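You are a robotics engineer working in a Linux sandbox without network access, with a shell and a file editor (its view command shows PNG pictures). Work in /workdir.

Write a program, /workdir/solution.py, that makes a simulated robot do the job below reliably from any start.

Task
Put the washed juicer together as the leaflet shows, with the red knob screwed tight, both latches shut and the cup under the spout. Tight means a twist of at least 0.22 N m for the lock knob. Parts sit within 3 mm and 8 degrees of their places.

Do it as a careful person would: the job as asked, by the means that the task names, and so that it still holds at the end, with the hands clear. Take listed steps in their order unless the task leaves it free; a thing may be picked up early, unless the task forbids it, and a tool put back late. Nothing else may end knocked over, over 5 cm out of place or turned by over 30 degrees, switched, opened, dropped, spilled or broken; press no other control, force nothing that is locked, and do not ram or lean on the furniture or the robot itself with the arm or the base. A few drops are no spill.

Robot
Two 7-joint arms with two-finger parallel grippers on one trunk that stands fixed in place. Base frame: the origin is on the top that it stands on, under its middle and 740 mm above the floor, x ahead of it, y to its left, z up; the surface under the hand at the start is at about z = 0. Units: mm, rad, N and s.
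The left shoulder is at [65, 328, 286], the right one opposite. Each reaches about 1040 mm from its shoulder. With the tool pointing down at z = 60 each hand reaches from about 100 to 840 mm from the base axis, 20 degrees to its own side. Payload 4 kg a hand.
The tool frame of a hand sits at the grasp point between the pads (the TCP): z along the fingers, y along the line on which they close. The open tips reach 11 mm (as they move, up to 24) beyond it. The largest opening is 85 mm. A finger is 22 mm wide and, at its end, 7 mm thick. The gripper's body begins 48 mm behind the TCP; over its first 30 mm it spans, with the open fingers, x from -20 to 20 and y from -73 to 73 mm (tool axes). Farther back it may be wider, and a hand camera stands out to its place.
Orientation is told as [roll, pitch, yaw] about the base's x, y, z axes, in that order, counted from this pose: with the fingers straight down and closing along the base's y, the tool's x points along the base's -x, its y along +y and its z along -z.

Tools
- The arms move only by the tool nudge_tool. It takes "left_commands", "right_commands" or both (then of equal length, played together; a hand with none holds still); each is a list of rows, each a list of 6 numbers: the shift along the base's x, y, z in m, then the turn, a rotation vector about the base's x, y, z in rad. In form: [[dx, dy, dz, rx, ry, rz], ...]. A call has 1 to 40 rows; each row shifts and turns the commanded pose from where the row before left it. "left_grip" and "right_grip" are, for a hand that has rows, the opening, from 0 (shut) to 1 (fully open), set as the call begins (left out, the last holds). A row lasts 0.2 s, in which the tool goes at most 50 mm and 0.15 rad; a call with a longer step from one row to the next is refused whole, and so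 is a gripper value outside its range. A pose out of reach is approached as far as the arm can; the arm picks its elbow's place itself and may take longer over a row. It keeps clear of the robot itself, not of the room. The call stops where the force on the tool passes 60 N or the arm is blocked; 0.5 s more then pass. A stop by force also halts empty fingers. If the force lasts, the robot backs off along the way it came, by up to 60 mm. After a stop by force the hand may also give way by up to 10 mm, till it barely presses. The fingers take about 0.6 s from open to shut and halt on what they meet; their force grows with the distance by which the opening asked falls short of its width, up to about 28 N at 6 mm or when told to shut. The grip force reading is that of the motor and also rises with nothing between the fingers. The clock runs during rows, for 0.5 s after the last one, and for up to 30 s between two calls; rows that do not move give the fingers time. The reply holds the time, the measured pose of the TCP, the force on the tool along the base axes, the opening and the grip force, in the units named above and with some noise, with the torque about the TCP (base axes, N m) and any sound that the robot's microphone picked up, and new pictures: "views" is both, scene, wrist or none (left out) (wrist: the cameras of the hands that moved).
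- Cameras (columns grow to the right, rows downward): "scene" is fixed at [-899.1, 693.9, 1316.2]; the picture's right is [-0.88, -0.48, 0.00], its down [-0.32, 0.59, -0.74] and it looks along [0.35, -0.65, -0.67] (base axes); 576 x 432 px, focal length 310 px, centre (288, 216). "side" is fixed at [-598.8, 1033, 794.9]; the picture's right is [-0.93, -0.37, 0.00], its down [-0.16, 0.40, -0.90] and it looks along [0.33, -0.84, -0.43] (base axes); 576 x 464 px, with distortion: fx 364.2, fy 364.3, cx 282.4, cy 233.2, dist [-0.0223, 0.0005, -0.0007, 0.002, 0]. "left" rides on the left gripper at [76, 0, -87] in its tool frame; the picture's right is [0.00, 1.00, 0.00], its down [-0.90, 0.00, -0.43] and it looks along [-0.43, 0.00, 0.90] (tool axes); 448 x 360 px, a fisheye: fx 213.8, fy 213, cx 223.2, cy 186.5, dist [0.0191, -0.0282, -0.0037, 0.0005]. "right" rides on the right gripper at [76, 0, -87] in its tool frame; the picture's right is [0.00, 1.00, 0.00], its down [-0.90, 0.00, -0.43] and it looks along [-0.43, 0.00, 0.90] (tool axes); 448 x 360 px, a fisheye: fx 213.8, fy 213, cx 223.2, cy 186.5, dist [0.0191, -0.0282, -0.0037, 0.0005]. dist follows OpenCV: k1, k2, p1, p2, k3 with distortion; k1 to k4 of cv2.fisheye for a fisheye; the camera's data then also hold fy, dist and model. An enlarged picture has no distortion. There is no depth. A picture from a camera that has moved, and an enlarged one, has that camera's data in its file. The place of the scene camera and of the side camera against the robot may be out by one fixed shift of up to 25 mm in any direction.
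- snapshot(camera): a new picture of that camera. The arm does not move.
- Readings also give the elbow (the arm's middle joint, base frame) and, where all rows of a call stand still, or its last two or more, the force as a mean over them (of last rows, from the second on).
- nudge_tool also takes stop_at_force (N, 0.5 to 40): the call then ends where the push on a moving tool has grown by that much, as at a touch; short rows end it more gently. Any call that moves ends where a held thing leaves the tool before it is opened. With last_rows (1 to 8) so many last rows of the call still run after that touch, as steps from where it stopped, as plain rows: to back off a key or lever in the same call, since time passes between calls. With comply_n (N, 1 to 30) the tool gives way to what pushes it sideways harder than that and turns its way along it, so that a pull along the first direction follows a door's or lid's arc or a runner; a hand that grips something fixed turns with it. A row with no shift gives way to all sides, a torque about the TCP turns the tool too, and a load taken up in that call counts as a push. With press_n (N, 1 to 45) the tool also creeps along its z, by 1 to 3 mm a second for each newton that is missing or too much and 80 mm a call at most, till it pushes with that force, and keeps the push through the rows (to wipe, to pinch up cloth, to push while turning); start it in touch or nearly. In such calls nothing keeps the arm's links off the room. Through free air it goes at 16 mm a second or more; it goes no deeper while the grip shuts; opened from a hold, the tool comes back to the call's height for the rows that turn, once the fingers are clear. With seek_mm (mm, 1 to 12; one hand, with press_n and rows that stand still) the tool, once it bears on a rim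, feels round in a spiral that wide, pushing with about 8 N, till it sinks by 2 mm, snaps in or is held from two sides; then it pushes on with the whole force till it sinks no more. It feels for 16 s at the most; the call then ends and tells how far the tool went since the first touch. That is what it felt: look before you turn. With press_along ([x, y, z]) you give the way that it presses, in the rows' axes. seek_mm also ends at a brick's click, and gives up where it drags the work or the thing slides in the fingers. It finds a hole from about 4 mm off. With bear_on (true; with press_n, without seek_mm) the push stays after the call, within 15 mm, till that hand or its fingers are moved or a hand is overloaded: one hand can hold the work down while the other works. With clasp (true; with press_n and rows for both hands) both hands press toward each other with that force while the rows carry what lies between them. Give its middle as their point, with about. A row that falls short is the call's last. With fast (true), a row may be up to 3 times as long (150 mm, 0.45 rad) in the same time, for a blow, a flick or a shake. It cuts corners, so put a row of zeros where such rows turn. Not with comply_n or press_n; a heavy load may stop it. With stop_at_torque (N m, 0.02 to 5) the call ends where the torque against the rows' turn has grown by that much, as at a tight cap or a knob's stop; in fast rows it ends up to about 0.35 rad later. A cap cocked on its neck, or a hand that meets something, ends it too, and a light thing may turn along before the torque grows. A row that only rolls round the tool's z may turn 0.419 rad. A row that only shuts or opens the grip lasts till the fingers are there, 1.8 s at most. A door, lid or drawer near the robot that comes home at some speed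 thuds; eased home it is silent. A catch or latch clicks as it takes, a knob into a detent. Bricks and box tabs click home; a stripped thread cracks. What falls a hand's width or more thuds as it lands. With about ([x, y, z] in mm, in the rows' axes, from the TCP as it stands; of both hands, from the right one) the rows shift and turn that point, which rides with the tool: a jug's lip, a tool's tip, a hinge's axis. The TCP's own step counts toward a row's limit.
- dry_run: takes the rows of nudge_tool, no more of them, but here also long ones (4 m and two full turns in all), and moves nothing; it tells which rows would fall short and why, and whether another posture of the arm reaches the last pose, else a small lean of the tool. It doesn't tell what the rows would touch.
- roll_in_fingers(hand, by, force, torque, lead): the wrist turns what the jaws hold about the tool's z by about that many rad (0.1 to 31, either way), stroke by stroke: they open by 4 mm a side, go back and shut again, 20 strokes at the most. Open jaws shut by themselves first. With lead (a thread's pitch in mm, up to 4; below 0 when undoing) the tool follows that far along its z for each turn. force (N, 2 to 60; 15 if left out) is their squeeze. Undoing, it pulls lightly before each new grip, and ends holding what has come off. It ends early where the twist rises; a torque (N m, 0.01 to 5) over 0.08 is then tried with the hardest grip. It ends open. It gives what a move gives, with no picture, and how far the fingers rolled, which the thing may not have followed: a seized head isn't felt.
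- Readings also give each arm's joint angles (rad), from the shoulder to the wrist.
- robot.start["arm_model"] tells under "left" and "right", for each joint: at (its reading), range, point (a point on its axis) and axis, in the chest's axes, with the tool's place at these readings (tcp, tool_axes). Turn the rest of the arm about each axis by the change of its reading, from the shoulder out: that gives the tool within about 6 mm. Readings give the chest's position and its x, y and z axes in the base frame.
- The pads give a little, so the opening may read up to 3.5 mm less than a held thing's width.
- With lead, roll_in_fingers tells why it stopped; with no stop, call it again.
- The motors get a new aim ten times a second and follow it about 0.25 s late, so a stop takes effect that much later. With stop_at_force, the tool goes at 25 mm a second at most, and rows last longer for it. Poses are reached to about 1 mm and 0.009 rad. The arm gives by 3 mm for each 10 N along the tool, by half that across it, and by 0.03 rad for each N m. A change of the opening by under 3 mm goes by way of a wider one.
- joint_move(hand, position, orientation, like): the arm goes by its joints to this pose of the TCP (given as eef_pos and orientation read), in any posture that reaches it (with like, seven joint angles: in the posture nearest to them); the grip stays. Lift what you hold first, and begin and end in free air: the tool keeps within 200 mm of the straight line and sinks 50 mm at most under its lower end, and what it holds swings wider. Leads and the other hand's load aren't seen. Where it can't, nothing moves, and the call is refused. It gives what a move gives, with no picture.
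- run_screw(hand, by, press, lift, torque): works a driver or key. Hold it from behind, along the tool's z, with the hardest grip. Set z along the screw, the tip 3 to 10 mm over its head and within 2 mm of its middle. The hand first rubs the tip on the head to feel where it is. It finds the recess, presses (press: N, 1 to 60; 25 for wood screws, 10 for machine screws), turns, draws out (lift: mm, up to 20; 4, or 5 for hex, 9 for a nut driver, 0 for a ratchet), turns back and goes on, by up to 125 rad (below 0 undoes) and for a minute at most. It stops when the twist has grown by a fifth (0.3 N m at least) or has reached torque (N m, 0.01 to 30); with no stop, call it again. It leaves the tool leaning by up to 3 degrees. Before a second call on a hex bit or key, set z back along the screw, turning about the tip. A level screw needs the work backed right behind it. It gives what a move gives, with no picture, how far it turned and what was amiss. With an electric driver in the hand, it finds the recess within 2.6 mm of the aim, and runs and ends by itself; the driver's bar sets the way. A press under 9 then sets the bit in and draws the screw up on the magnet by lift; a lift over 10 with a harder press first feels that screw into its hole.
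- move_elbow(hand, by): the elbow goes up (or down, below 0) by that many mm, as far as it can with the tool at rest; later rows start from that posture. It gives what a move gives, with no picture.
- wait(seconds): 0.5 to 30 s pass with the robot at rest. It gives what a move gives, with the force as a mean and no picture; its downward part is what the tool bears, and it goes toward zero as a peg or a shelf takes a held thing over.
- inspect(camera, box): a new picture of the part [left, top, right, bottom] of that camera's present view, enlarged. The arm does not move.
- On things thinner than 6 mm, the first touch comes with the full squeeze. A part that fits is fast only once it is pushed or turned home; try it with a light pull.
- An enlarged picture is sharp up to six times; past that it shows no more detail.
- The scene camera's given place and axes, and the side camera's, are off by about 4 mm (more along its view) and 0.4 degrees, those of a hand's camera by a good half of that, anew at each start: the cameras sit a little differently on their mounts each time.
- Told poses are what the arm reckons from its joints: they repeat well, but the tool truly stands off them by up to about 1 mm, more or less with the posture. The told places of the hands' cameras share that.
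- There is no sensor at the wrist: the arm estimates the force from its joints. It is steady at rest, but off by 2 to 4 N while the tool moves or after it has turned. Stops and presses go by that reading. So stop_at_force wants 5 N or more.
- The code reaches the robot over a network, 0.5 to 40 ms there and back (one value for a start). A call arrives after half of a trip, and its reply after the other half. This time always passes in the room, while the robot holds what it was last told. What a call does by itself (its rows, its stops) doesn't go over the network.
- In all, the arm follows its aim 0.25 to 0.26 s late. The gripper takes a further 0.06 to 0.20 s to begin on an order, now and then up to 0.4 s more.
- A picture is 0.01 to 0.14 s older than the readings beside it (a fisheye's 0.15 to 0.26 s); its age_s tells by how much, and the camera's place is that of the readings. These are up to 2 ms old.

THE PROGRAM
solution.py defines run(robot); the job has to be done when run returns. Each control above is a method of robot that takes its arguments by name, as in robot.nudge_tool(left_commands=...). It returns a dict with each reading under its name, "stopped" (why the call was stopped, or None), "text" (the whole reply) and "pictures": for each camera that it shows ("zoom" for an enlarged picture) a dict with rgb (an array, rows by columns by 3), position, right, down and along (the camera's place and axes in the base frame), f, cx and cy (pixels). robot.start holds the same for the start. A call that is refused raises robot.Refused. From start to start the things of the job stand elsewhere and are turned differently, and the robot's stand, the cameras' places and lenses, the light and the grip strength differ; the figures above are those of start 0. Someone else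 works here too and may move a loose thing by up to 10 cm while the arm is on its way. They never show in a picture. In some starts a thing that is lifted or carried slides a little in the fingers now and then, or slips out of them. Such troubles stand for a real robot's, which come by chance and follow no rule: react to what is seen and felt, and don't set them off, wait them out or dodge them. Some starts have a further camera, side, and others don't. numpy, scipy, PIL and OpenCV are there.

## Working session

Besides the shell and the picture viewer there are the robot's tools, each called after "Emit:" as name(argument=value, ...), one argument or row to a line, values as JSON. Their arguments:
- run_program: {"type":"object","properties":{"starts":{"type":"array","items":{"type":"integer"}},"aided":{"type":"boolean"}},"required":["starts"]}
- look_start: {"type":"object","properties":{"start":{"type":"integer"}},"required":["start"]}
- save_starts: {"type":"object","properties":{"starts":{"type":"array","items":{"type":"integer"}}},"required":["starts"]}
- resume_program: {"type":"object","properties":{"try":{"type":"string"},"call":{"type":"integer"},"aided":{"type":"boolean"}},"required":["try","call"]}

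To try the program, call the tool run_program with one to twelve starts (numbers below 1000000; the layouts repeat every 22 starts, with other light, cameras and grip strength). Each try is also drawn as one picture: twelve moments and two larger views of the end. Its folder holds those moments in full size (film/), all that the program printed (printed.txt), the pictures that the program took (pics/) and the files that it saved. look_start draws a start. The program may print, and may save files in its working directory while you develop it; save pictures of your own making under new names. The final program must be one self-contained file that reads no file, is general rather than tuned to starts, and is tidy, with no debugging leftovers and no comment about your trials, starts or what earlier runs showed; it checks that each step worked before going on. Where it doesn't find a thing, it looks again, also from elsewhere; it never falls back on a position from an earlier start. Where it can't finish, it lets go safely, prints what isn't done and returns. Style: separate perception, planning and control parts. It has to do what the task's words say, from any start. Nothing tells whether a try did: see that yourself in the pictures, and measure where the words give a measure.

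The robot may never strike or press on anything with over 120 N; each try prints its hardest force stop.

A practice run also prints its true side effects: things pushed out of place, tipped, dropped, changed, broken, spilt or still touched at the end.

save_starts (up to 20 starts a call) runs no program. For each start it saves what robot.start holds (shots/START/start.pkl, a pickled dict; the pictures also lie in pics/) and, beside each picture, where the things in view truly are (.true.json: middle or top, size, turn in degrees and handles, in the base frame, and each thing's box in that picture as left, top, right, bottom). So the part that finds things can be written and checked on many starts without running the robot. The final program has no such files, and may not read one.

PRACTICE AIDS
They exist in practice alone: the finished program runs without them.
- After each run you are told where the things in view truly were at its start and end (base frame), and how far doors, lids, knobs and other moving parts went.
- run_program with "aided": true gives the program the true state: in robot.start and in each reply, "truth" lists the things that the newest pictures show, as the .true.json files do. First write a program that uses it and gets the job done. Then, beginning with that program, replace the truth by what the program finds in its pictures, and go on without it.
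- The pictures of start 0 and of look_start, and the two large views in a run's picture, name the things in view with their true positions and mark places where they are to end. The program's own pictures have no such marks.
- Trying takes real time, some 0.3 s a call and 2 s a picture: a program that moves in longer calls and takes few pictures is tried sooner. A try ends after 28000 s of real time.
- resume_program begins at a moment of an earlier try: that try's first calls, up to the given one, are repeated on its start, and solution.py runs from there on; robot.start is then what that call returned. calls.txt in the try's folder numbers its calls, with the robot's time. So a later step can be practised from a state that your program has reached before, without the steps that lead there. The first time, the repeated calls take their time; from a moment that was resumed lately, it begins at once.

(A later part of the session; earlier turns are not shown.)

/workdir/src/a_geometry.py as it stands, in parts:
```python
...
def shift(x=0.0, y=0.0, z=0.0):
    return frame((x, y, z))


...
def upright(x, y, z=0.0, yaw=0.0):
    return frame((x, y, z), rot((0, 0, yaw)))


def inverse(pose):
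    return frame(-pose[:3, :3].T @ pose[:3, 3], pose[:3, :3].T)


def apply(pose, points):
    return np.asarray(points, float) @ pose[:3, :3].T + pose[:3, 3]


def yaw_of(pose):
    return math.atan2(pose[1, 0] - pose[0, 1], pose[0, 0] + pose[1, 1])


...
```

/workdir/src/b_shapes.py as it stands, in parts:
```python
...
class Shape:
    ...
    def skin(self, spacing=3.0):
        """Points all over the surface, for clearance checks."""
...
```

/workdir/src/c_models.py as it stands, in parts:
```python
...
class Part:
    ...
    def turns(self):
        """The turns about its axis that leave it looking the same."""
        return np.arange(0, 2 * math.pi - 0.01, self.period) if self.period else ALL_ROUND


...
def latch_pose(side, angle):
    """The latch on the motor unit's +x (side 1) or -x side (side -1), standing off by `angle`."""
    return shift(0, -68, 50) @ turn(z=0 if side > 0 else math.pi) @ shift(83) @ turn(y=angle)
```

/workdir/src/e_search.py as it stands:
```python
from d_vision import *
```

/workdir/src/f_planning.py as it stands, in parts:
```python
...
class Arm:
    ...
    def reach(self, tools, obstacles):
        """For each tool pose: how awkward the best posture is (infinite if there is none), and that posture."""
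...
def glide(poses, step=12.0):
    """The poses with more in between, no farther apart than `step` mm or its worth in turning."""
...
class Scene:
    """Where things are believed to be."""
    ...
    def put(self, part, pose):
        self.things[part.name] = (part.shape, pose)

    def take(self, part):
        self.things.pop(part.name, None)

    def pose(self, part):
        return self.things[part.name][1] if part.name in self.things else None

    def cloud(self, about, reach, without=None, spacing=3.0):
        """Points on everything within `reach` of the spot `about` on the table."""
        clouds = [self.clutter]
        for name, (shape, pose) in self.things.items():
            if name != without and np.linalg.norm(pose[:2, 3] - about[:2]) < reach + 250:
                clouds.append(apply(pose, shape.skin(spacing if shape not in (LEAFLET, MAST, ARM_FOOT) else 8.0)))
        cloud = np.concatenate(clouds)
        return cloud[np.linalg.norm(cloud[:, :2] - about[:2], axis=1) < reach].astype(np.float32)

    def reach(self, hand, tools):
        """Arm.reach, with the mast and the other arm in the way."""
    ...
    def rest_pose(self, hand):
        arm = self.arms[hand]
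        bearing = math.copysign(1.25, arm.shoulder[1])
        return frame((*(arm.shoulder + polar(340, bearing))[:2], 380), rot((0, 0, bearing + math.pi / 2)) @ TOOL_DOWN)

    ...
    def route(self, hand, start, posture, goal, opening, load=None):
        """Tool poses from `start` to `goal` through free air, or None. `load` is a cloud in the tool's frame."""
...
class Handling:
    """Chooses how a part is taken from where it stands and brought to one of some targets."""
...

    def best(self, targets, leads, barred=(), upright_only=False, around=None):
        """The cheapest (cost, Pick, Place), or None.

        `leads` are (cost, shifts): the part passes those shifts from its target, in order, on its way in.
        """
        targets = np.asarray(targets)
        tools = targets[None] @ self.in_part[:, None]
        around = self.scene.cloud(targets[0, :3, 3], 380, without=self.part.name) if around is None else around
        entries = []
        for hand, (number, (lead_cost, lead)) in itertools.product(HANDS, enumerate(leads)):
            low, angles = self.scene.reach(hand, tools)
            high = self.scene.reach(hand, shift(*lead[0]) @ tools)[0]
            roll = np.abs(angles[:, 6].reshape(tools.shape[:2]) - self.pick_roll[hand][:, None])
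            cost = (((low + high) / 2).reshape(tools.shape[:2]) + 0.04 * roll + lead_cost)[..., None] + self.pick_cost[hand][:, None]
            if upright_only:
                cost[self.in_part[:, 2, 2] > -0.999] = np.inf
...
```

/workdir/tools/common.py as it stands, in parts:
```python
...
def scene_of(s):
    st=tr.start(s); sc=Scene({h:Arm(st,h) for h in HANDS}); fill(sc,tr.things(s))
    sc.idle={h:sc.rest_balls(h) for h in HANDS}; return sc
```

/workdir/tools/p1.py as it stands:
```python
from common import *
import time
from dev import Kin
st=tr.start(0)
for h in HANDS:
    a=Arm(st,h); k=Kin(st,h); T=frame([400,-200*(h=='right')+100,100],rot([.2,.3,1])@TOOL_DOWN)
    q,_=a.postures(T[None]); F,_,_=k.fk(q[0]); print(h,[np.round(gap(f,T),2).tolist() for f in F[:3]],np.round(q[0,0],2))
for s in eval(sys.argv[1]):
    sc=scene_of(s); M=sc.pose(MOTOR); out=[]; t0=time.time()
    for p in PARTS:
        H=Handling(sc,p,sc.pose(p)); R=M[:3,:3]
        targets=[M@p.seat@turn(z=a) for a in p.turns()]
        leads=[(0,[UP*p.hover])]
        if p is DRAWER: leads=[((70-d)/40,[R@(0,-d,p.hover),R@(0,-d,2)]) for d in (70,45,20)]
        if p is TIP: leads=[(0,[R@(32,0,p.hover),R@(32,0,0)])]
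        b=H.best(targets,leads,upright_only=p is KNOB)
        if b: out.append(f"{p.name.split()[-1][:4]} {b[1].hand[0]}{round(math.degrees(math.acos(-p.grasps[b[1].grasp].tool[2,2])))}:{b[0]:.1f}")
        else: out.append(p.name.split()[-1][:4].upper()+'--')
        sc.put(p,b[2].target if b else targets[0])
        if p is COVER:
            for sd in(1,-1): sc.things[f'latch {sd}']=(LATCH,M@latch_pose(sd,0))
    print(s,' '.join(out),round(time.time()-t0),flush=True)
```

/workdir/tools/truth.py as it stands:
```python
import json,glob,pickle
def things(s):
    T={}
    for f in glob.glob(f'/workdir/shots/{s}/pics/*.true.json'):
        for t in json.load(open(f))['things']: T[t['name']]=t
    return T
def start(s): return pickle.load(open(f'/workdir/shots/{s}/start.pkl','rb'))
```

```bash
cd /workdir/tools; export OMP_NUM_THREADS=1 OPENBLAS_NUM_THREADS=1; (python3 p1.py "range(1,11)" | tail -n +3 > /tmp/a.txt &) ; python3 p1.py "range(11,22)" | tail -n +3 > /tmp/b.txt; sleep 3; cat /tmp/a.txt /tmp/b.txt
```

```text
1 draw r30:2.4 cup l30:1.9 bowl r10:1.3 tip l0:1.4 coll r10:0.8 coup l10:0.3 bask r33:2.1 KNOB-- cove l0:0.3 dish r11:0.0 push r20:1.0 9
2 DRAW-- cup l20:1.6 bowl r0:1.1 tip r10:1.8 coll r10:0.7 coup l10:0.3 bask r0:2.2 knob r0:0.4 cove r0:0.1 dish r11:0.0 push r10:0.4 6
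3 DRAW-- cup r10:1.5 bowl r0:0.8 tip r10:1.3 coll l10:0.6 coup r10:0.2 bask r33:2.1 knob r0:0.8 cove r0:0.1 dish r11:0.0 push r10:0.3 6
4 draw r42:6.4 cup l20:1.5 bowl r0:1.2 tip r0:1.0 coll l10:0.7 coup r10:0.4 bask r0:2.2 KNOB-- cove l10:0.3 dish r11:0.0 push r10:0.3 6
5 draw l0:0.6 cup l10:1.3 bowl l10:1.0 tip r10:2.8 coll l10:1.2 coup r10:0.3 bask l0:2.1 knob l0:1.1 cove l0:0.1 dish r11:0.0 push r10:0.3 5
6 draw r30:2.8 cup r30:2.1 bowl r0:1.1 tip r0:0.9 coll r10:1.3 coup l20:1.0 bask l33:2.1 KNOB-- cove r0:0.2 dish r11:0.1 push r0:0.2 5
7 draw r30:2.4 cup l0:0.2 bowl r0:0.7 tip l0:0.9 coll r0:0.5 coup l10:0.5 bask l33:2.0 KNOB-- cove l10:0.3 dish r11:0.0 push r0:0.0 6
8 draw r42:6.0 cup r30:1.8 bowl r0:1.0 tip r0:1.1 coll l10:0.9 coup r30:2.8 bask l33:2.1 KNOB-- cove r0:0.1 dish r11:0.0 push r10:0.7 5
9 draw r42:5.2 cup r10:1.4 bowl r10:1.0 tip r0:1.3 coll r10:0.6 coup r0:0.3 bask l0:2.1 KNOB-- cove l0:0.1 dish l11:0.2 push r10:0.4 7
10 DRAW-- cup l10:0.8 bowl r0:1.0 tip l20:2.1 coll r0:0.6 coup l10:0.9 bask l0:2.1 KNOB-- cove l0:0.1 dish r11:0.0 push r10:0.9 5
11 draw r20:1.3 cup l0:0.5 bowl r10:0.9 tip r10:1.3 coll r0:0.5 coup r20:0.8 bask r33:2.1 knob l0:0.4 cove l0:0.2 dish r11:0.0 push r20:1.0 8
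12 draw l20:1.0 cup l10:1.5 bowl r0:0.8 tip r10:1.2 coll r10:1.0 coup l10:0.4 bask l33:2.0 KNOB-- cove r10:0.4 dish r11:0.0 push r0:0.1 6
13 draw r42:5.3 cup l0:1.1 bowl r0:1.0 TIP-- coll r0:0.5 coup r20:0.9 bask l0:2.1 knob l0:0.4 cove r10:0.4 dish r11:0.0 push r10:0.4 6
14 draw r20:1.6 cup l10:1.1 bowl r10:1.4 tip r0:1.0 coll r0:0.7 coup l10:0.6 bask l33:2.1 knob l0:1.0 cove r0:0.1 dish r11:0.0 push r10:0.2 6
15 draw r30:3.0 cup r30:1.6 bowl r0:1.6 TIP-- coll l10:1.1 coup r30:1.6 bask l33:2.1 KNOB-- cove r0:0.2 dish r11:0.1 push r0:0.1 5
16 draw r20:2.3 cup r30:1.6 bowl r0:1.0 tip r42:7.2 coll l20:2.1 coup l30:1.8 bask r0:2.2 KNOB-- cove r0:0.1 dish r11:0.2 push r0:0.1 5
17 DRAW-- cup r0:0.9 bowl r0:1.1 tip r0:1.1 coll l10:0.7 coup l10:0.3 bask l33:2.1 knob l0:0.9 cove l0:0.2 dish r11:0.0 push r0:0.3 5
18 draw r20:0.9 cup l10:2.9 bowl r10:0.9 tip l10:2.6 coll r10:0.7 coup l10:0.4 bask l33:2.1 KNOB-- cove r0:0.2 dish r11:0.1 push r0:0.1 6
19 draw r30:2.7 cup r30:1.9 bowl r0:1.3 tip r10:1.6 coll l10:0.9 coup l10:0.7 bask l33:2.1 knob r0:0.4 cove r0:0.1 dish r11:0.0 push r0:0.2 5
20 draw r0:0.4 cup r10:1.2 bowl r0:0.8 tip r20:2.7 coll r10:0.8 coup l42:2.9 bask r33:2.1 KNOB-- cove r0:0.1 dish r11:0.1 push r30:2.6 5
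21 draw r0:0.5 cup r0:0.1 bowl r10:0.9 TIP-- coll r30:3.2 coup r10:0.8 bask r33:2.2 knob r0:0.2 cove r0:0.1 dish r11:0.1 push r20:1.2 5
```

```bash
cd /workdir/src; cat >> f_planning.py <<'EOF'

    def relay(self, finish, barred=()):
        """A move to a free spot on the table from which `finish(handling)` finds a good way home, or None."""
        best = None
        for spot in free_spots(self.scene, self.part)[:5]:
            stands = [upright(*spot, 0, a) @ shift(*-self.part.middle[:2]) for a in ALL_ROUND[::2]]
            for _ in range(3):
                first = self.best(stands, [(0.0, [UP * 70])], barred)
                if first is None:
                    break
                second = finish(Handling(self.scene, self.part, first[2].target))
                if second is not None and (best is None or first[0] + second[0] < best[0]):
                    best = (first[0] + second[0], *first[1:])
                if not self.part.period or (second is not None and second[0] < 2.5):
                    break
                stands = [stand for stand in stands if gap(stand, first[2].target)[1] > 0.6]
            if best is not None and best[0] < 5:
                break
        return best


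def free_spots(scene, part):
    """Spots on the table where the part could stand, the roomiest and handiest first."""
    motor = scene.pose(MOTOR)[:2, 3]
    grid = np.stack(np.meshgrid(np.arange(120, scene.wall - 120, 15), np.arange(-900, 500, 15)), -1).reshape(-1, 2)
    cloud = scene.cloud(motor, 2000, without=part.name, spacing=8.0)
    room = cKDTree(cloud[:, :2]).query(grid)[0] - np.linalg.norm(part.shape.skin(8.0)[:, :2] - part.middle[:2], axis=1).max()
    handy = []
    for arm in scene.arms.values():
        distance = np.linalg.norm(grid - arm.shoulder[:2], axis=1)
        handy.append(np.maximum(np.maximum(330 - distance, distance - 580), 0) / 40)
    nearest = np.argmin([np.linalg.norm(motor - arm.shoulder[:2]) for arm in scene.arms.values()])
    cost = (4 * np.exp(-room / 22) + handy[nearest] + 0.15 * np.minimum(handy[1 - nearest], 6)
            + np.linalg.norm(grid - (motor + scene.pose(part)[:2, 3]) / 2, axis=1) / 400)
    spots = []
    for k in np.argsort(cost):
        if room[k] > 15 and scene.is_table(grid[k]) and all(np.linalg.norm(grid[k] - spot) > 110 for spot in spots):
            spots.append(grid[k])
            if len(spots) == 6:
                break
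    return spots


RELAY_COST = 2.5


def plan_step(scene, part, barred=()):
    """The next move of a part as (Pick, Place, whether that takes it home), or None."""
    motor = scene.pose(MOTOR)
    mate = scene.pose(COUPLING) if part is BASKET else motor
    seats = [upright(*apply(motor, part.seat[:3, 3]), yaw_of(mate) + a) for a in part.turns()]
    leads = [(0.0, [UP * part.hover])]
    if part is DRAWER:
        leads = [((70 - run) / 40, [(0, -run, part.hover), (0, -run, 2.5)]) for run in (70, 45, 25, 8)]
    if part is TIP:
        leads = [(0.0, [(31, 0, part.hover), (31, 0, 0)])]
    leads = [(cost, np.array(shifts, float) @ motor[:3, :3].T) for cost, shifts in leads]
    if part is DRAWER:
        others = Scene(scene.arms)
        others.things = {name: thing for name, thing in scene.things.items() if name not in (MOTOR.name, part.name)}
        tree = cKDTree(others.cloud(motor[:3, 3], 450, spacing=8.0))
        leads = [(cost, lead) for cost, lead in leads[:-1]
                 if tree.query([apply(pose, part.shape.skin(8.0)) for pose in glide([shift(*s) @ seats[0] for s in lead] + seats)]
                               )[0].min() > 9] + leads[-1:]

    def finish(handling, barred=()):
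        return handling.best(seats, leads, barred, upright_only=part is KNOB)

    handling = Handling(scene, part, scene.pose(part))
    direct = finish(handling, barred)
    if direct is None or direct[0] > RELAY_COST + 2:
        relay = handling.relay(finish, barred)
        if relay is not None and (direct is None or relay[0] + RELAY_COST < direct[0]):
            return relay[1], relay[2], False
    return None if direct is None else (direct[1], direct[2], True)
EOF
python3 - <<'EOF'
s=open('/workdir/src/f_planning.py').read()
s=s.replace('''    def cloud(self, about''','''    def is_table(self, spot):
        return True

    def cloud(self, about''')
s=s.replace("def best(self, targets, leads, barred=(), upright_only=False, around=None):","def best(self, targets, leads, barred=(), upright_only=False):").replace("without=self.part.name) if around is None else around","without=self.part.name)")
open('/workdir/src/f_planning.py','w').write(s)
EOF
cd ../tools; cat > p3.py <<'EOF'
from common import *
import time
for s in eval(sys.argv[1]):
    sc=scene_of(s); M=sc.pose(MOTOR); out=[]; t0=time.time()
    for p in PARTS:
        for k in range(3):
            b=plan_step(sc,p)
            if b is None: out.append(p.name.upper()+'--'); sc.put(p,M@p.seat); break
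            pk,pl,home=b; g=p.grasps[pk.grasp]; h=pk.hand
            a=shift(*pk.lift)@sc.pose(p)@g.tool; z=shift(*pl.lead[0])@pl.target@g.tool
            rest=sc.rest_pose(h); w0=sc.route(h,rest,sc.reach(h,rest)[1][0],a,pk.opening)
            sc.take(p); w1=sc.route(h,a,sc.reach(h,a)[1][0],z,g.width,apply(inverse(g.tool),p.shape.skin(8.)))
            sc.put(p,pl.target)
            if not home or k or w0 is None or w1 is None or p is DRAWER: out.append(f"{p.name.split()[-1][:4]} {h[0]}{round(math.degrees(math.acos(-g.tool[2,2])))}"+('' if home else '>'+str(np.round(pl.target[:2,3]).astype(int)))+(' NOWAY0' if w0 is None else '')+(' NOWAY1' if w1 is None else '')+(f' run{np.linalg.norm(pl.lead[-1]):.0f}' if p is DRAWER and home else ''))
            if home: break
        if p is COVER:
            for sd in(1,-1): sc.things[f'latch {sd}']=(LATCH,M@latch_pose(sd,0))
    print(s,'; '.join(out),'|',round(time.time()-t0),flush=True)
EOF
export OMP_NUM_THREADS=1 OPENBLAS_NUM_THREADS=1; (python3 p3.py "range(11)" > /tmp/a.txt 2>&1 &) ; python3 p3.py "range(11,22)" > /tmp/b.txt 2>&1; sleep 8; cat /tmp/a.txt /tmp/b.txt
```

```text
0 draw r20 run70; knob r20>[525 -15]; knob l0 | 15
1 draw r30 run25; bowl r10 NOWAY1; knob r20>[165 -15]; knob l0 | 13
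2 draw r20>[255  17]; draw l0 run8 | 13
3 draw r20>[ 180 -703]; draw r0 run25 | 13
4 draw r20>[472  49]; draw l0 run45; knob r42>[195 -15]; knob r0 | 16
5 draw l0 run45 | 9
6 draw r30 run45; knob r30>[270 -75]; knob r0 | 14
7 draw r30 run70; knob l20>[180 -15]; knob r0 | 10
8 draw r20>[169  68]; draw l10 run70; knob l30>[225 -15] NOWAY0; knob r0 | 12
9 draw r42 run70; knob r20>[180   0]; knob l0 | 14
11 draw r20 run70 | 11
12 draw l20 run45; knob l10>[165 -15]; knob r0 | 10
13 draw r42 run8; SPOUT TIP-- | 21
14 draw r20 run25 | 11
15 draw r30 run70; tip l20>[ 420 -120]; tip r0; knob r30>[ 420 -120]; knob r0 | 12
16 draw r20 run45; tip l20>[300 -45]; tip r0; knob r20>[ 420 -135]; knob r0 | 11
17 draw r20>[199  38]; draw l0 run45; knob l0 NOWAY0 | 12
18 draw r20 run70; cup l10 NOWAY1; knob l20>[360 -45]; knob r0 | 13
19 draw r30 run70 | 9
20 draw r0 run70; knob r20>[195 -30]; knob r0 | 9
21 draw r0 run45; tip l10>[ 315 -105]; tip r0 | 10
```

```bash
cd /workdir; ls; ls src tools runs; wc -l src/*.py
```

```text
pics
runs
shots
solution.py
src
start0
tools
view
runs:
003_start1
004_start1
005_start1
006_start1
007_start21
008_start14
008_start9
009_start0
009_start1
009_start12
009_start13
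009_start18
009_start21
009_start3
009_start5
009_start6
009_start7
009_start8
009_start9
010_start9

src:
__pycache__
a_geometry.py
b_shapes.py
c_models.py
d_vision.py
e_search.py
f_planning.py

tools:
__pycache__
common.py
d1.py
d2.py
d3.py
d4.py
d5.py
d6.py
dev.py
dims.py
explore2.py
layouts.py
mosaic.py
p1.py
p2.py
p3.py
protos.py
rect.py
show.py
tile.py
truth.py
   93 src/a_geometry.py
  145 src/b_shapes.py
  209 src/c_models.py
  205 src/d_vision.py
    1 src/e_search.py
  444 src/f_planning.py
 1097 total
```

```bash
cd /workdir; cat src/a_geometry.py src/b_shapes.py src/c_models.py
```

```text
import collections
import functools
import itertools
import math

import cv2
import numpy as np
from scipy import ndimage
from scipy.spatial import cKDTree
from scipy.spatial.transform import Rotation

# ======================================================================================
# Geometry: rigid poses as 4 x 4 matrices, in mm and rad
# ======================================================================================

HANDS = ("left", "right")
TOOL_DOWN = np.diag([-1.0, 1.0, -1.0])
UP = np.array([0.0, 0.0, 1.0])


def unit(v):
    v = np.asarray(v, float)
    return v / np.maximum(np.linalg.norm(v, axis=-1, keepdims=True), 1e-12)


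def wrap(angle, period=2 * math.pi):
    return (angle + period / 2) % period - period / 2


def rot(vector):
    return Rotation.from_rotvec(vector).as_matrix()


def rotvec(matrix):
    return Rotation.from_matrix(matrix).as_rotvec()


def frame(position=(0, 0, 0), rotation=None):
    pose = np.eye(4)
    pose[:3, 3] = position
    if rotation is not None:
        pose[:3, :3] = rotation
    return pose


def shift(x=0.0, y=0.0, z=0.0):
    return frame((x, y, z))


def turn(x=0.0, y=0.0, z=0.0):
    return frame(rotation=rot((x, y, z)))


def upright(x, y, z=0.0, yaw=0.0):
    return frame((x, y, z), rot((0, 0, yaw)))


def inverse(pose):
    return frame(-pose[:3, :3].T @ pose[:3, 3], pose[:3, :3].T)


def apply(pose, points):
    return np.asarray(points, float) @ pose[:3, :3].T + pose[:3, 3]


def yaw_of(pose):
    return math.atan2(pose[1, 0] - pose[0, 1], pose[0, 0] + pose[1, 1])


def tilt_of(pose):
    return math.acos(np.clip(pose[2, 2], -1, 1))


def gap(a, b):
    """Distance and angle between two poses."""
    return np.linalg.norm(a[:3, 3] - b[:3, 3]), np.linalg.norm(rotvec(a[:3, :3] @ b[:3, :3].T))


def between(a, b, share):
    spin = rotvec(b[:3, :3] @ a[:3, :3].T)
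    return frame(a[:3, 3] + share * (b[:3, 3] - a[:3, 3]), rot(share * spin) @ a[:3, :3])


def tool_frame(position, along, closing):
    """Tool pose whose fingers point `along` and close on the line `closing`."""
    z = unit(along)
    y = unit(np.asarray(closing, float) - z * (z @ closing))
    return frame(position, np.column_stack([np.cross(y, z), y, z]))


def polar(radius, angle, z=0.0):
    angle = np.asarray(angle, float)
    return np.stack(np.broadcast_arrays(radius * np.cos(angle), radius * np.sin(angle), z), -1)
from a_geometry import *

# ======================================================================================
# Shapes: triangle meshes with the edges that a camera can see
# ======================================================================================

SIDES = 48


def stadium(radius, length=0.0):
    """Outline of a circle about the origin, drawn out towards -y by `length`."""
    if not length:
        return polar(radius, np.arange(SIDES) * 2 * math.pi / SIDES)[:, :2]
    half = polar(radius, np.linspace(0, math.pi, SIDES // 2 + 1))[:, :2]
    return np.vstack([half, -half - (0, length)])


def hexagon(flats, corners=6):
    """Hexagon with a flat facing +x, `flats` across, with `corners` points on its outline."""
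    angle = np.arange(corners) * 2 * math.pi / corners + (math.pi / 6 if corners == 6 else 0)
    return polar(flats / 2 / np.cos(wrap(angle, math.pi / 3)), angle)[:, :2]


def rounded(half_x, half_y, radius):
    arc = np.linspace(0, math.pi / 2, 5)
    signs = ((1, 1), (-1, 1), (-1, -1), (1, -1))
    return np.vstack([polar(radius, arc + k * math.pi / 2)[:, :2] + (sx * (half_x - radius), sy * (half_y - radius))
                      for k, (sx, sy) in enumerate(signs)])


def ring(outline, z):
    return np.column_stack([outline, np.full(len(outline), float(z))])


def cap(points):
    """Triangles that fill a flat outline which runs anticlockwise about z."""
    left, out = list(range(len(points))), []
    while len(left) > 3:
        for k in range(len(left)):
            ear = [left[k - 1], left[k], left[(k + 1) % len(left)]]
            corners = points[ear, :2]
            sides = np.roll(corners, -1, 0) - corners
            rest = points[[i for i in left if i not in ear], None, :2] - corners
            inside = (sides[:, 0] * rest[..., 1] - sides[:, 1] * rest[..., 0] > -1e-9).all(1)
            if sides[0, 0] * sides[1, 1] - sides[0, 1] * sides[1, 0] > 1e-9 and not inside.any():
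                break
        out.append(ear)
        del left[k]
    return points[np.array(out + [left])]


class Shape:
    """Triangles, and the outward edges between them, each with the normals of its two faces."""

    def __init__(self, triangles, opaque, edges, normals, sharp):
        self.triangles, self.opaque = triangles, opaque
        self.edges, self.normals, self.sharp = edges, normals, sharp
        self._skins = {}

    @classmethod
    def loft(cls, rings, hollow=False, clear=False, smooth=False):
        """Skin over rings that go up the outside; a hollow shape goes on down the inside."""
        rings = np.array(list(rings) + ([rings[0]] if hollow else []), float)
        a, d = rings[:-1], rings[1:]
        b, c = np.roll(a, -1, 1), np.roll(d, -1, 1)
        faces = [np.stack([a, b, c], 2).reshape(-1, 3, 3), np.stack([a, c, d], 2).reshape(-1, 3, 3)]
        if not hollow:
            faces += [cap(rings[0])[:, ::-1], cap(rings[-1])]
        faces = np.concatenate(faces)
        normal = unit(np.cross(faces[:, 1] - faces[:, 0], faces[:, 2] - faces[:, 0]))
        seen, edges, normals = {}, [], []
        for index, face in enumerate(faces):
            for k in range(3):
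                p, q = face[k], face[(k + 1) % 3]
                other = seen.get((q.tobytes(), p.tobytes()))
                if other is None:
                    seen[p.tobytes(), q.tobytes()] = index
                elif np.cross(normal[index], normal[other]) @ unit(q - p) > 0.02:
                    edges.append((p, q))
                    normals.append((normal[index], normal[other]))
        normals = np.array(normals)
        sharp = ((normals[:, 0] * normals[:, 1]).sum(1) < 0.88) & (not smooth)
        return cls(faces, np.full(len(faces), not clear), np.array(edges), normals, np.where(sharp, 1 + clear, 0))

    @classmethod
    def lathe(cls, profile, length=0.0, **kind):
        return cls.loft([ring(stadium(r, length), z) for r, z in profile], **kind)

    @classmethod
    def prism(cls, outline, low, high, **kind):
        return cls.loft([ring(outline, low), ring(outline, high)], **kind)

    @classmethod
    def box(cls, x, y, z, **kind):
        return cls.prism([(x[0], y[0]), (x[1], y[0]), (x[1], y[1]), (x[0], y[1])], *z, **kind)

    @classmethod
    def pebble(cls, centre, size, radius):
        """Box with all its edges rounded."""
        half, rings = np.array(size) / 2, []
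        for angle in np.r_[np.linspace(-1.4, 0, 4), np.linspace(1e-9, 1.4, 4)]:
            inset = radius * (1 - math.cos(angle))
            z = (half[2] - radius) * (1 if angle > 0 else -1) + radius * math.sin(angle)
            rings.append(ring(rounded(half[0] - inset, half[1] - inset, radius - inset), z) + centre)
        return cls.loft(rings, smooth=True)

    def __add__(self, other):
        names = ("triangles", "opaque", "edges", "normals", "sharp")
        return Shape(*(np.concatenate([getattr(self, n), getattr(other, n)]) for n in names))

    def moved(self, pose):
        return Shape(apply(pose, self.triangles), self.opaque, apply(pose, self.edges),
                     self.normals @ pose[:3, :3].T, self.sharp)

    def showing(self, test):
        """The same solid with only those edges to look for whose middles (x, y, z) pass the test."""
        keep = test(*self.edges.mean(1).T)
        return Shape(self.triangles, self.opaque, self.edges[keep], self.normals[keep], self.sharp[keep])

    def plain(self):
        return self.showing(lambda x, y, z: np.zeros(len(x), bool))

    def solid(self, pose):
        """The triangles that hide what lies behind them."""
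        return apply(pose, self.triangles[self.opaque])

    def outline(self, eye):
        """Indices of the edges that stand out when seen from `eye`: creases and silhouettes."""
        facing = np.einsum("efk,ek->ef", self.normals, eye - self.edges.mean(1)) > 0
        shown = (facing[:, 0] != facing[:, 1]) | ((self.sharp == 1) & facing.any(1)) | (self.sharp == 2)
        return np.flatnonzero(shown)

    def skin(self, spacing=3.0):
        """Points all over the surface, for clearance checks."""
        if spacing not in self._skins:
            clouds = []
            for face in self.triangles:
                lengths = np.linalg.norm(np.roll(face, -1, 0) - np.roll(face, -2, 0), axis=1)
                apex, left, right = np.roll(face, -lengths.argmin(), 0)
                base = np.linspace(left, right, int(lengths.min() / spacing * 1.5) + 2)
                clouds.append(np.linspace(base, apex, int(lengths.max() / spacing * 1.5) + 2).reshape(-1, 3))
            cloud = np.concatenate(clouds)
            cells = np.round(cloud / spacing).astype(np.int64) @ (1 << 40, 1 << 20, 1)
            self._skins[spacing] = cloud[np.unique(cells, return_index=True)[1]]
        return self._skins[spacing]
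from b_shapes import *

# ======================================================================================
# Models: the gripper, the fixed surroundings and the parts of the juicer
# ======================================================================================

FULL_OPENING = 85.0
PAD_HALF_WIDTH = 11.0


def finger_reach(opening):
    """How far the fingertips stand beyond the TCP."""
    return math.sqrt(57.15 ** 2 - (opening / 2 - 5.5) ** 2) - 32.6


@functools.lru_cache(maxsize=None)
def hand_boxes(opening):
    """The half of the hand on the tool's +y side, as poses and half sizes of boxes."""
    half, tip = opening / 2, finger_reach(opening)
    elbow = (55 + 7 * min(opening / 40, 1), -67 - 24 * opening / FULL_OPENING)

    def block(x, y, z):
        return shift(*np.mean([x, y, z], 1)), np.ptp([x, y, z], axis=1) / 2

    def link(a, b, half_width, half_thickness):
        along = np.subtract(b, a)
        pose = shift(0, *np.add(a, b) / 2) @ turn(x=-math.atan2(*along))
        return pose, (half_width, half_thickness, np.linalg.norm(along) / 2 + half_thickness / 2)

    boxes = [block((-11, 11), (half, half + 7), (tip - 38, tip)),
             block((-7.5, 7.5), (half + 7, half + 13), (tip - 42, tip - 6.5)),
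             link((half + 6, tip - 43), (half + 27, tip - 50), 14, 6),
             link((13, -81), (half + 7.6, tip - 46), 19, 6.5),
             link((half + 25.5, tip - 50), elbow, 13.5, 7),
             link((30, -100), elbow, 13, 9),
             block((-17, 17), (0, 30), (-70, -49)),
             block((-30, 30), (0, 42), (-100, -70)),
             block((-40, 40), (0, 42), (-135, -100)),
             block((-55, -30), (0, 16), (-126, -85)),
             block((35, 102), (0, 17), (-135, -83)),
             block((30, 86), (0, 47), (-180, -131)),
             block((-46, 46), (0, 46), (-355, -131))]
    return np.array([pose for pose, _ in boxes]), np.array([size for _, size in boxes], float)


@functools.lru_cache(maxsize=None)
def finger_triangles(opening):
    """What the hand hides from its own camera, in the tool's frame."""
    poses, sizes = hand_boxes(opening)
    cube = Shape.box((-1, 1), (-1, 1), (-1, 1)).triangles
    half = np.concatenate([apply(pose, cube * (size + 0.8)) for pose, size in zip(poses[:8], sizes[:8])])
    return np.concatenate([half, half[:, ::-1] * (1, -1, 1)])


MAST = (Shape.lathe([(51, 0), (51, 62)]) + Shape.box((-110, 72), (-28, 28), (60, 107))
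        + Shape.lathe([(19, 100), (19, 800)]))
ARM_FOOT = Shape.lathe([(48, 0), (48, 200), (62, 250), (62, 345)]) + Shape.box((-72, 0), (-38, 38), (0, 95))
TABLE_FRONT = -110.0

LEAFLET = Shape.prism([(-96.5, 0), (96.5, 0), (96.5, 265)], -210, 210).moved(
    frame(rotation=[[0, 0, 1], [1, 0, 0], [0, 1, 0]])).showing(lambda x, y, z: np.abs(z - (y + 96.5) * 265 / 193) < 1)

Grasp = collections.namedtuple("Grasp", "tool width spare cost")
LEANS = np.radians([0, 10, -10, 20, -20, 30, -30, 42, -42])
ALL_ROUND = np.radians(np.arange(0, 360, 15))


def pinches(centre, closing, width, bite, floor, spare=26.0, cost=0.0, leans=LEANS, along=-UP):
    """Grasps that close on `centre`, with the tips up to `bite` beyond it and never below `floor`.

    The part's own shape lets the fingers open by `spare` more than its `width`.
    """
    out = []
    for side, lean in itertools.product((1, -1), leans):
        lean *= side
        aside = np.clip(lean * 17, -6, 6) if centre[2] - floor < bite + 4 else 0.0
        depth = min(bite, (centre[2] - floor - (PAD_HALF_WIDTH - abs(aside)) * abs(math.sin(lean))) / math.cos(lean))
        tool = tool_frame(centre, along, side * np.asarray(closing, float)) @ turn(y=lean)
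        tool = tool @ shift(aside, 0, depth - finger_reach(width))
        out.append(Grasp(tool, width, min(spare, FULL_OPENING - width), cost + (lean / 0.45) ** 2))
    return out


def across(height, width, bite, floor, angles=ALL_ROUND[:12], **more):
    """Grasps across the axis of a part that stands on it."""
    return [g for a in angles for g in pinches((0, 0, height), polar(1, a), width, bite, floor, **more)]


class Part:
    """A loose part. Its origin is at the middle of its foot; `seat` is its place in the motor unit's frame.

    `period` is the turn after which it fits again (0 for a round part). It comes to its seat from
    `hover` mm above, and begins to fit closely `mouth` mm before it is home.
    """

    def __init__(self, name, shape, grasps=(), seat=(0, 0, 0), period=2 * math.pi, hover=0.0, mouth=0.0):
        self.name, self.shape, self.grasps = name, shape, list(grasps)
        self.seat, self.period, self.hover, self.mouth = shift(*seat), period, hover, mouth
        corners = shape.triangles.reshape(-1, 3)
        self.middle = (corners.min(0) + corners.max(0)) / 2
        self.radius = np.linalg.norm(corners - self.middle, axis=1).max()
        self.height = corners[:, 2].max()

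    def turns(self):
        """The turns about its axis that leave it looking the same."""
        return np.arange(0, 2 * math.pi - 0.01, self.period) if self.period else ALL_ROUND


def motor_shape():
    def wall(radius):
        corner = polar(radius, np.linspace(-math.acos(42 / radius), 0, 9))[:, :2] - (0, 80)
        return np.vstack([corner, stadium(radius, 80)[:SIDES // 2 + 1], corner[::-1] * (-1, 1)])

    deck = Shape.prism(np.vstack([wall(69.5), [(-42, -80), (42, -80)]]), 9, 95).showing(
        lambda x, y, z: (np.abs(x) < 42.1) & (y < -79))
    shaft = Shape.loft([ring(hexagon(12), 112), ring(hexagon(12), 128.4), ring(hexagon(9.6), 130)])
    return (deck + Shape.prism(np.vstack([wall(72), wall(69.5)[::-1]]), 5, 100).showing(lambda x, y, z: z > 6)
            + Shape.lathe([(72, 5), (72, 9)], 80).showing(lambda x, y, z: (z < 6) | ((np.abs(x) < 42) & (y < 0)))
            + Shape.lathe([(20, 94), (20, 112.7), (18, 114.7)]) + shaft + Shape.lathe([(4, 125), (4, 143)])
            + Shape.lathe([(32.7, 0), (32.7, 10)]).moved(shift(COASTER))
            + Shape.box((-88, 88), (-87, -49), (43, 57)).plain() + Shape.box((-14, 14), (60, 79), (28, 52)).plain())


def bowl_shape():
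    wall = Shape.lathe([(68, 0), (68, 8), (72, 8), (72, 45), (69.8, 45), (69.8, 6.3), (65, 6.3), (65, 0)], 80, hollow=True)
    well = Shape.lathe([(58.7, 0), (58.7, 20.5), (56, 20.5), (56, 3), (20.9, 3), (20.9, 0)], hollow=True)
    spout = Shape.lathe([(11, 71), (11, 84.5), (8, 84.5), (8, 107), (7, 108)]).moved(shift(z=20) @ turn(y=math.pi / 2))
    return (wall.showing(lambda x, y, z: (z > 7) | (np.hypot(x, y - np.clip(y, -80, 0)) > 66))
            + well.showing(lambda x, y, z: (z > 2) | (np.hypot(x, y) < 30))
            + Shape.box((-30, 30), (-131.8, -85), (2.9, 3)).showing(lambda x, y, z: z > 2.95)
            + spout.showing(lambda x, y, z: x > 72) + Shape.lathe([(66, 0.5), (66, 1.5)], 80).plain())


def cover_shape():
    dome = [(54.5 + 17.5 * math.cos(a), 15 + 24.5 * math.sin(a)) for a in np.linspace(0, 1.5, 7)]
    chute = Shape.lathe([(29.1, 32), (29.1, 64), (26.5, 64), (26.5, 80), (23.4, 80), (23.4, 32)], hollow=True, clear=True)
    lug = Shape.box((69.3, 80), (-80, -56), (6, 15.5))
    return (Shape.lathe([(67, 0), (67, 5.9), (71.9, 6)] + dome, 80, clear=True, smooth=True)
            + chute.showing(lambda x, y, z: (z > 33) | (np.hypot(x, y) < 25)) + lug + lug.moved(shift(-149.3)))


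def cup_shape():
    rim = [(28.6 + 1.2 * math.cos(a), 78.7 + 1.2 * math.sin(a)) for a in np.linspace(-1.57, 4.19, 12)]
    return Shape.lathe([(23.4, 0), (28.7, 78)], clear=True, smooth=True) + Shape.lathe(rim, hollow=True, smooth=True)


def drawer_shape():
    outer, inner = rounded(39.8, 32, 3.7), rounded(37.3, 29.5, 1.3)
    return (Shape.loft([ring(outer, 0), ring(outer, 78), ring(inner, 78), ring(inner, 3)], clear=True)
            + Shape.pebble((0, -44.5, 47.5), (24, 27, 16), 2.5))


def coupling_shape():
    flange, outer, top, hole = stadium(19.6), *(hexagon(flats, SIDES) for flats in (24.2, 21.6, 13))
    return Shape.loft([ring(flange, 0), ring(flange, 4), ring(outer, 4), ring(outer, 14.5), ring(top, 16),
                       ring(hole, 16), ring(hole, 0)], hollow=True)


def basket_shape():
    profile = [(31.5, 0), (31.5, 2), (51.4, 34), (54.4, 34), (54.4, 38), (50.4, 38), (50.4, 34), (30, 3), (18.1, 3), (18.1, 12)]
    hole = hexagon(25.5, SIDES)
    return Shape.loft([ring(stadium(r), z) for r, z in profile] + [ring(hole, 12), ring(hole, 0)], hollow=True)


COASTER = 112.0
HEX = math.pi / 3
MOTOR = Part("motor unit", motor_shape())
DRAWER = Part("pulp drawer", drawer_shape(),
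              pinches((0, -49, 47.5), (1, 0, 0), 24, 8, 20, leans=np.radians([20, 30, 42, 55]))
              + pinches((0, -30.7, 68), (0, 1, 0), 2.5, 10, 57.5, cost=0.2)
              + across(70, 64, 12, 58, angles=[math.pi / 2], cost=0.2)
              + [g for side in (1, -1) for g in pinches((38.5 * side, 0, 68), (1, 0, 0), 2.5, 12, 50, cost=0.4)],
              seat=(0, -112, 9), hover=100)
CUP = Part("cup", cup_shape(), across(72, 58, 12, 50), seat=(COASTER, 0, 5), period=0, hover=110, mouth=6)
BOWL = Part("bowl", bowl_shape(),
            pinches((0, -57.3, 13), (0, 1, 0), 3, 9, 5) + pinches((-70.9, -40, 33), (1, 0, 0), 2.5, 14, 12, 13, cost=1.5),
            seat=(0, 0, 95), hover=65, mouth=21)
TIP = Part("spout tip", Shape.pebble((0, 0, 12.6), (33, 25, 25.2), 4.3)
           + Shape.prism([(-5, -4.75), (7.9, 0), (-5, 4.75)], 24, 25.21).showing(lambda x, y, z: z > 25),
           pinches((0, 0, 12.6), (0, 1, 0), 25, 9, 3) + pinches((0, 0, 12.6), (1, 0, 0), 33, 9, 3, cost=0.2),
           seat=(101, 0, 102.5), hover=60, mouth=24)
COLLAR = Part("seal collar", Shape.lathe([(28, 0), (28, 9), (25.1, 15), (20.7, 15), (20.7, 1.5), (22.2, 0)], hollow=True),
              across(6, 56, 5, 1.8), seat=(0, 0, 98), period=0, hover=62, mouth=18)
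COUPLING = Part("coupling", coupling_shape(), across(10, 24.2, 5, 5.5, angles=np.arange(3) * HEX),
                seat=(0, 0, 115), period=HEX, hover=45, mouth=16)
BASKET = Part("basket", basket_shape(), across(8, 36.2, 4, 4.5, spare=6, leans=LEANS[:5])
              + [g for a in ALL_ROUND for g in pinches(polar(50.5, a, 32), polar(1, a, -0.66), 4, 11, 10, cost=2,
                                                       along=-polar(0.66, a, 1), leans=LEANS[:5])],
              seat=(0, 0, 119), period=HEX, hover=42, mouth=13)
KNOB = Part("lock knob", Shape.lathe([(14, 0), (14, 21), (13, 22), (5.5, 22), (5.5, 21.5)]),
            across(13, 28, 9, 3), seat=(0, 0, 131), period=0, hover=42, mouth=14)
COVER = Part("cover", cover_shape(), across(54, 58.2, 9, 43), seat=(0, 0, 134), hover=42, mouth=8)
DISH = Part("feed dish", Shape.lathe([(30.6, 0), (30.6, 11), (52, 14.4), (55.1, 30), (52.5, 30), (49.8, 18),
                                      (27.3, 15.4), (27.3, 0)], hollow=True),
            [g for a in ALL_ROUND for g in pinches(polar(52.7, a, 25), polar(1, a, -0.2), 2.6, 6, 19.5,
                                                   along=-polar(0.2, a, 1), leans=LEANS[:7])],
            seat=(0, 0, 198), period=0, hover=34, mouth=17)
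PUSHER = Part("pusher", Shape.lathe([(20.2, 0), (22.2, 2), (22.2, 55), (28.8, 55), (28.8, 58.5), (27.5, 60), (14, 60),
                                     (14, 83), (11, 86)]),
              across(73, 28, 10, 62), seat=(0, 0, 159), period=0, hover=85, mouth=56)
PARTS = (DRAWER, CUP, BOWL, TIP, COLLAR, COUPLING, BASKET, KNOB, COVER, DISH, PUSHER)

LATCH = Shape.box((-0.3, 2.5), (-13, 13), (0, 104)) + Shape.pebble((-2, 0, 105.6), (14.4, 26.2, 9), 1.5)
LATCH_OPEN = math.radians(30)


def latch_pose(side, angle):
    """The latch on the motor unit's +x (side 1) or -x side (side -1), standing off by `angle`."""
    return shift(0, -68, 50) @ turn(z=0 if side > 0 else math.pi) @ shift(83) @ turn(y=angle)
```

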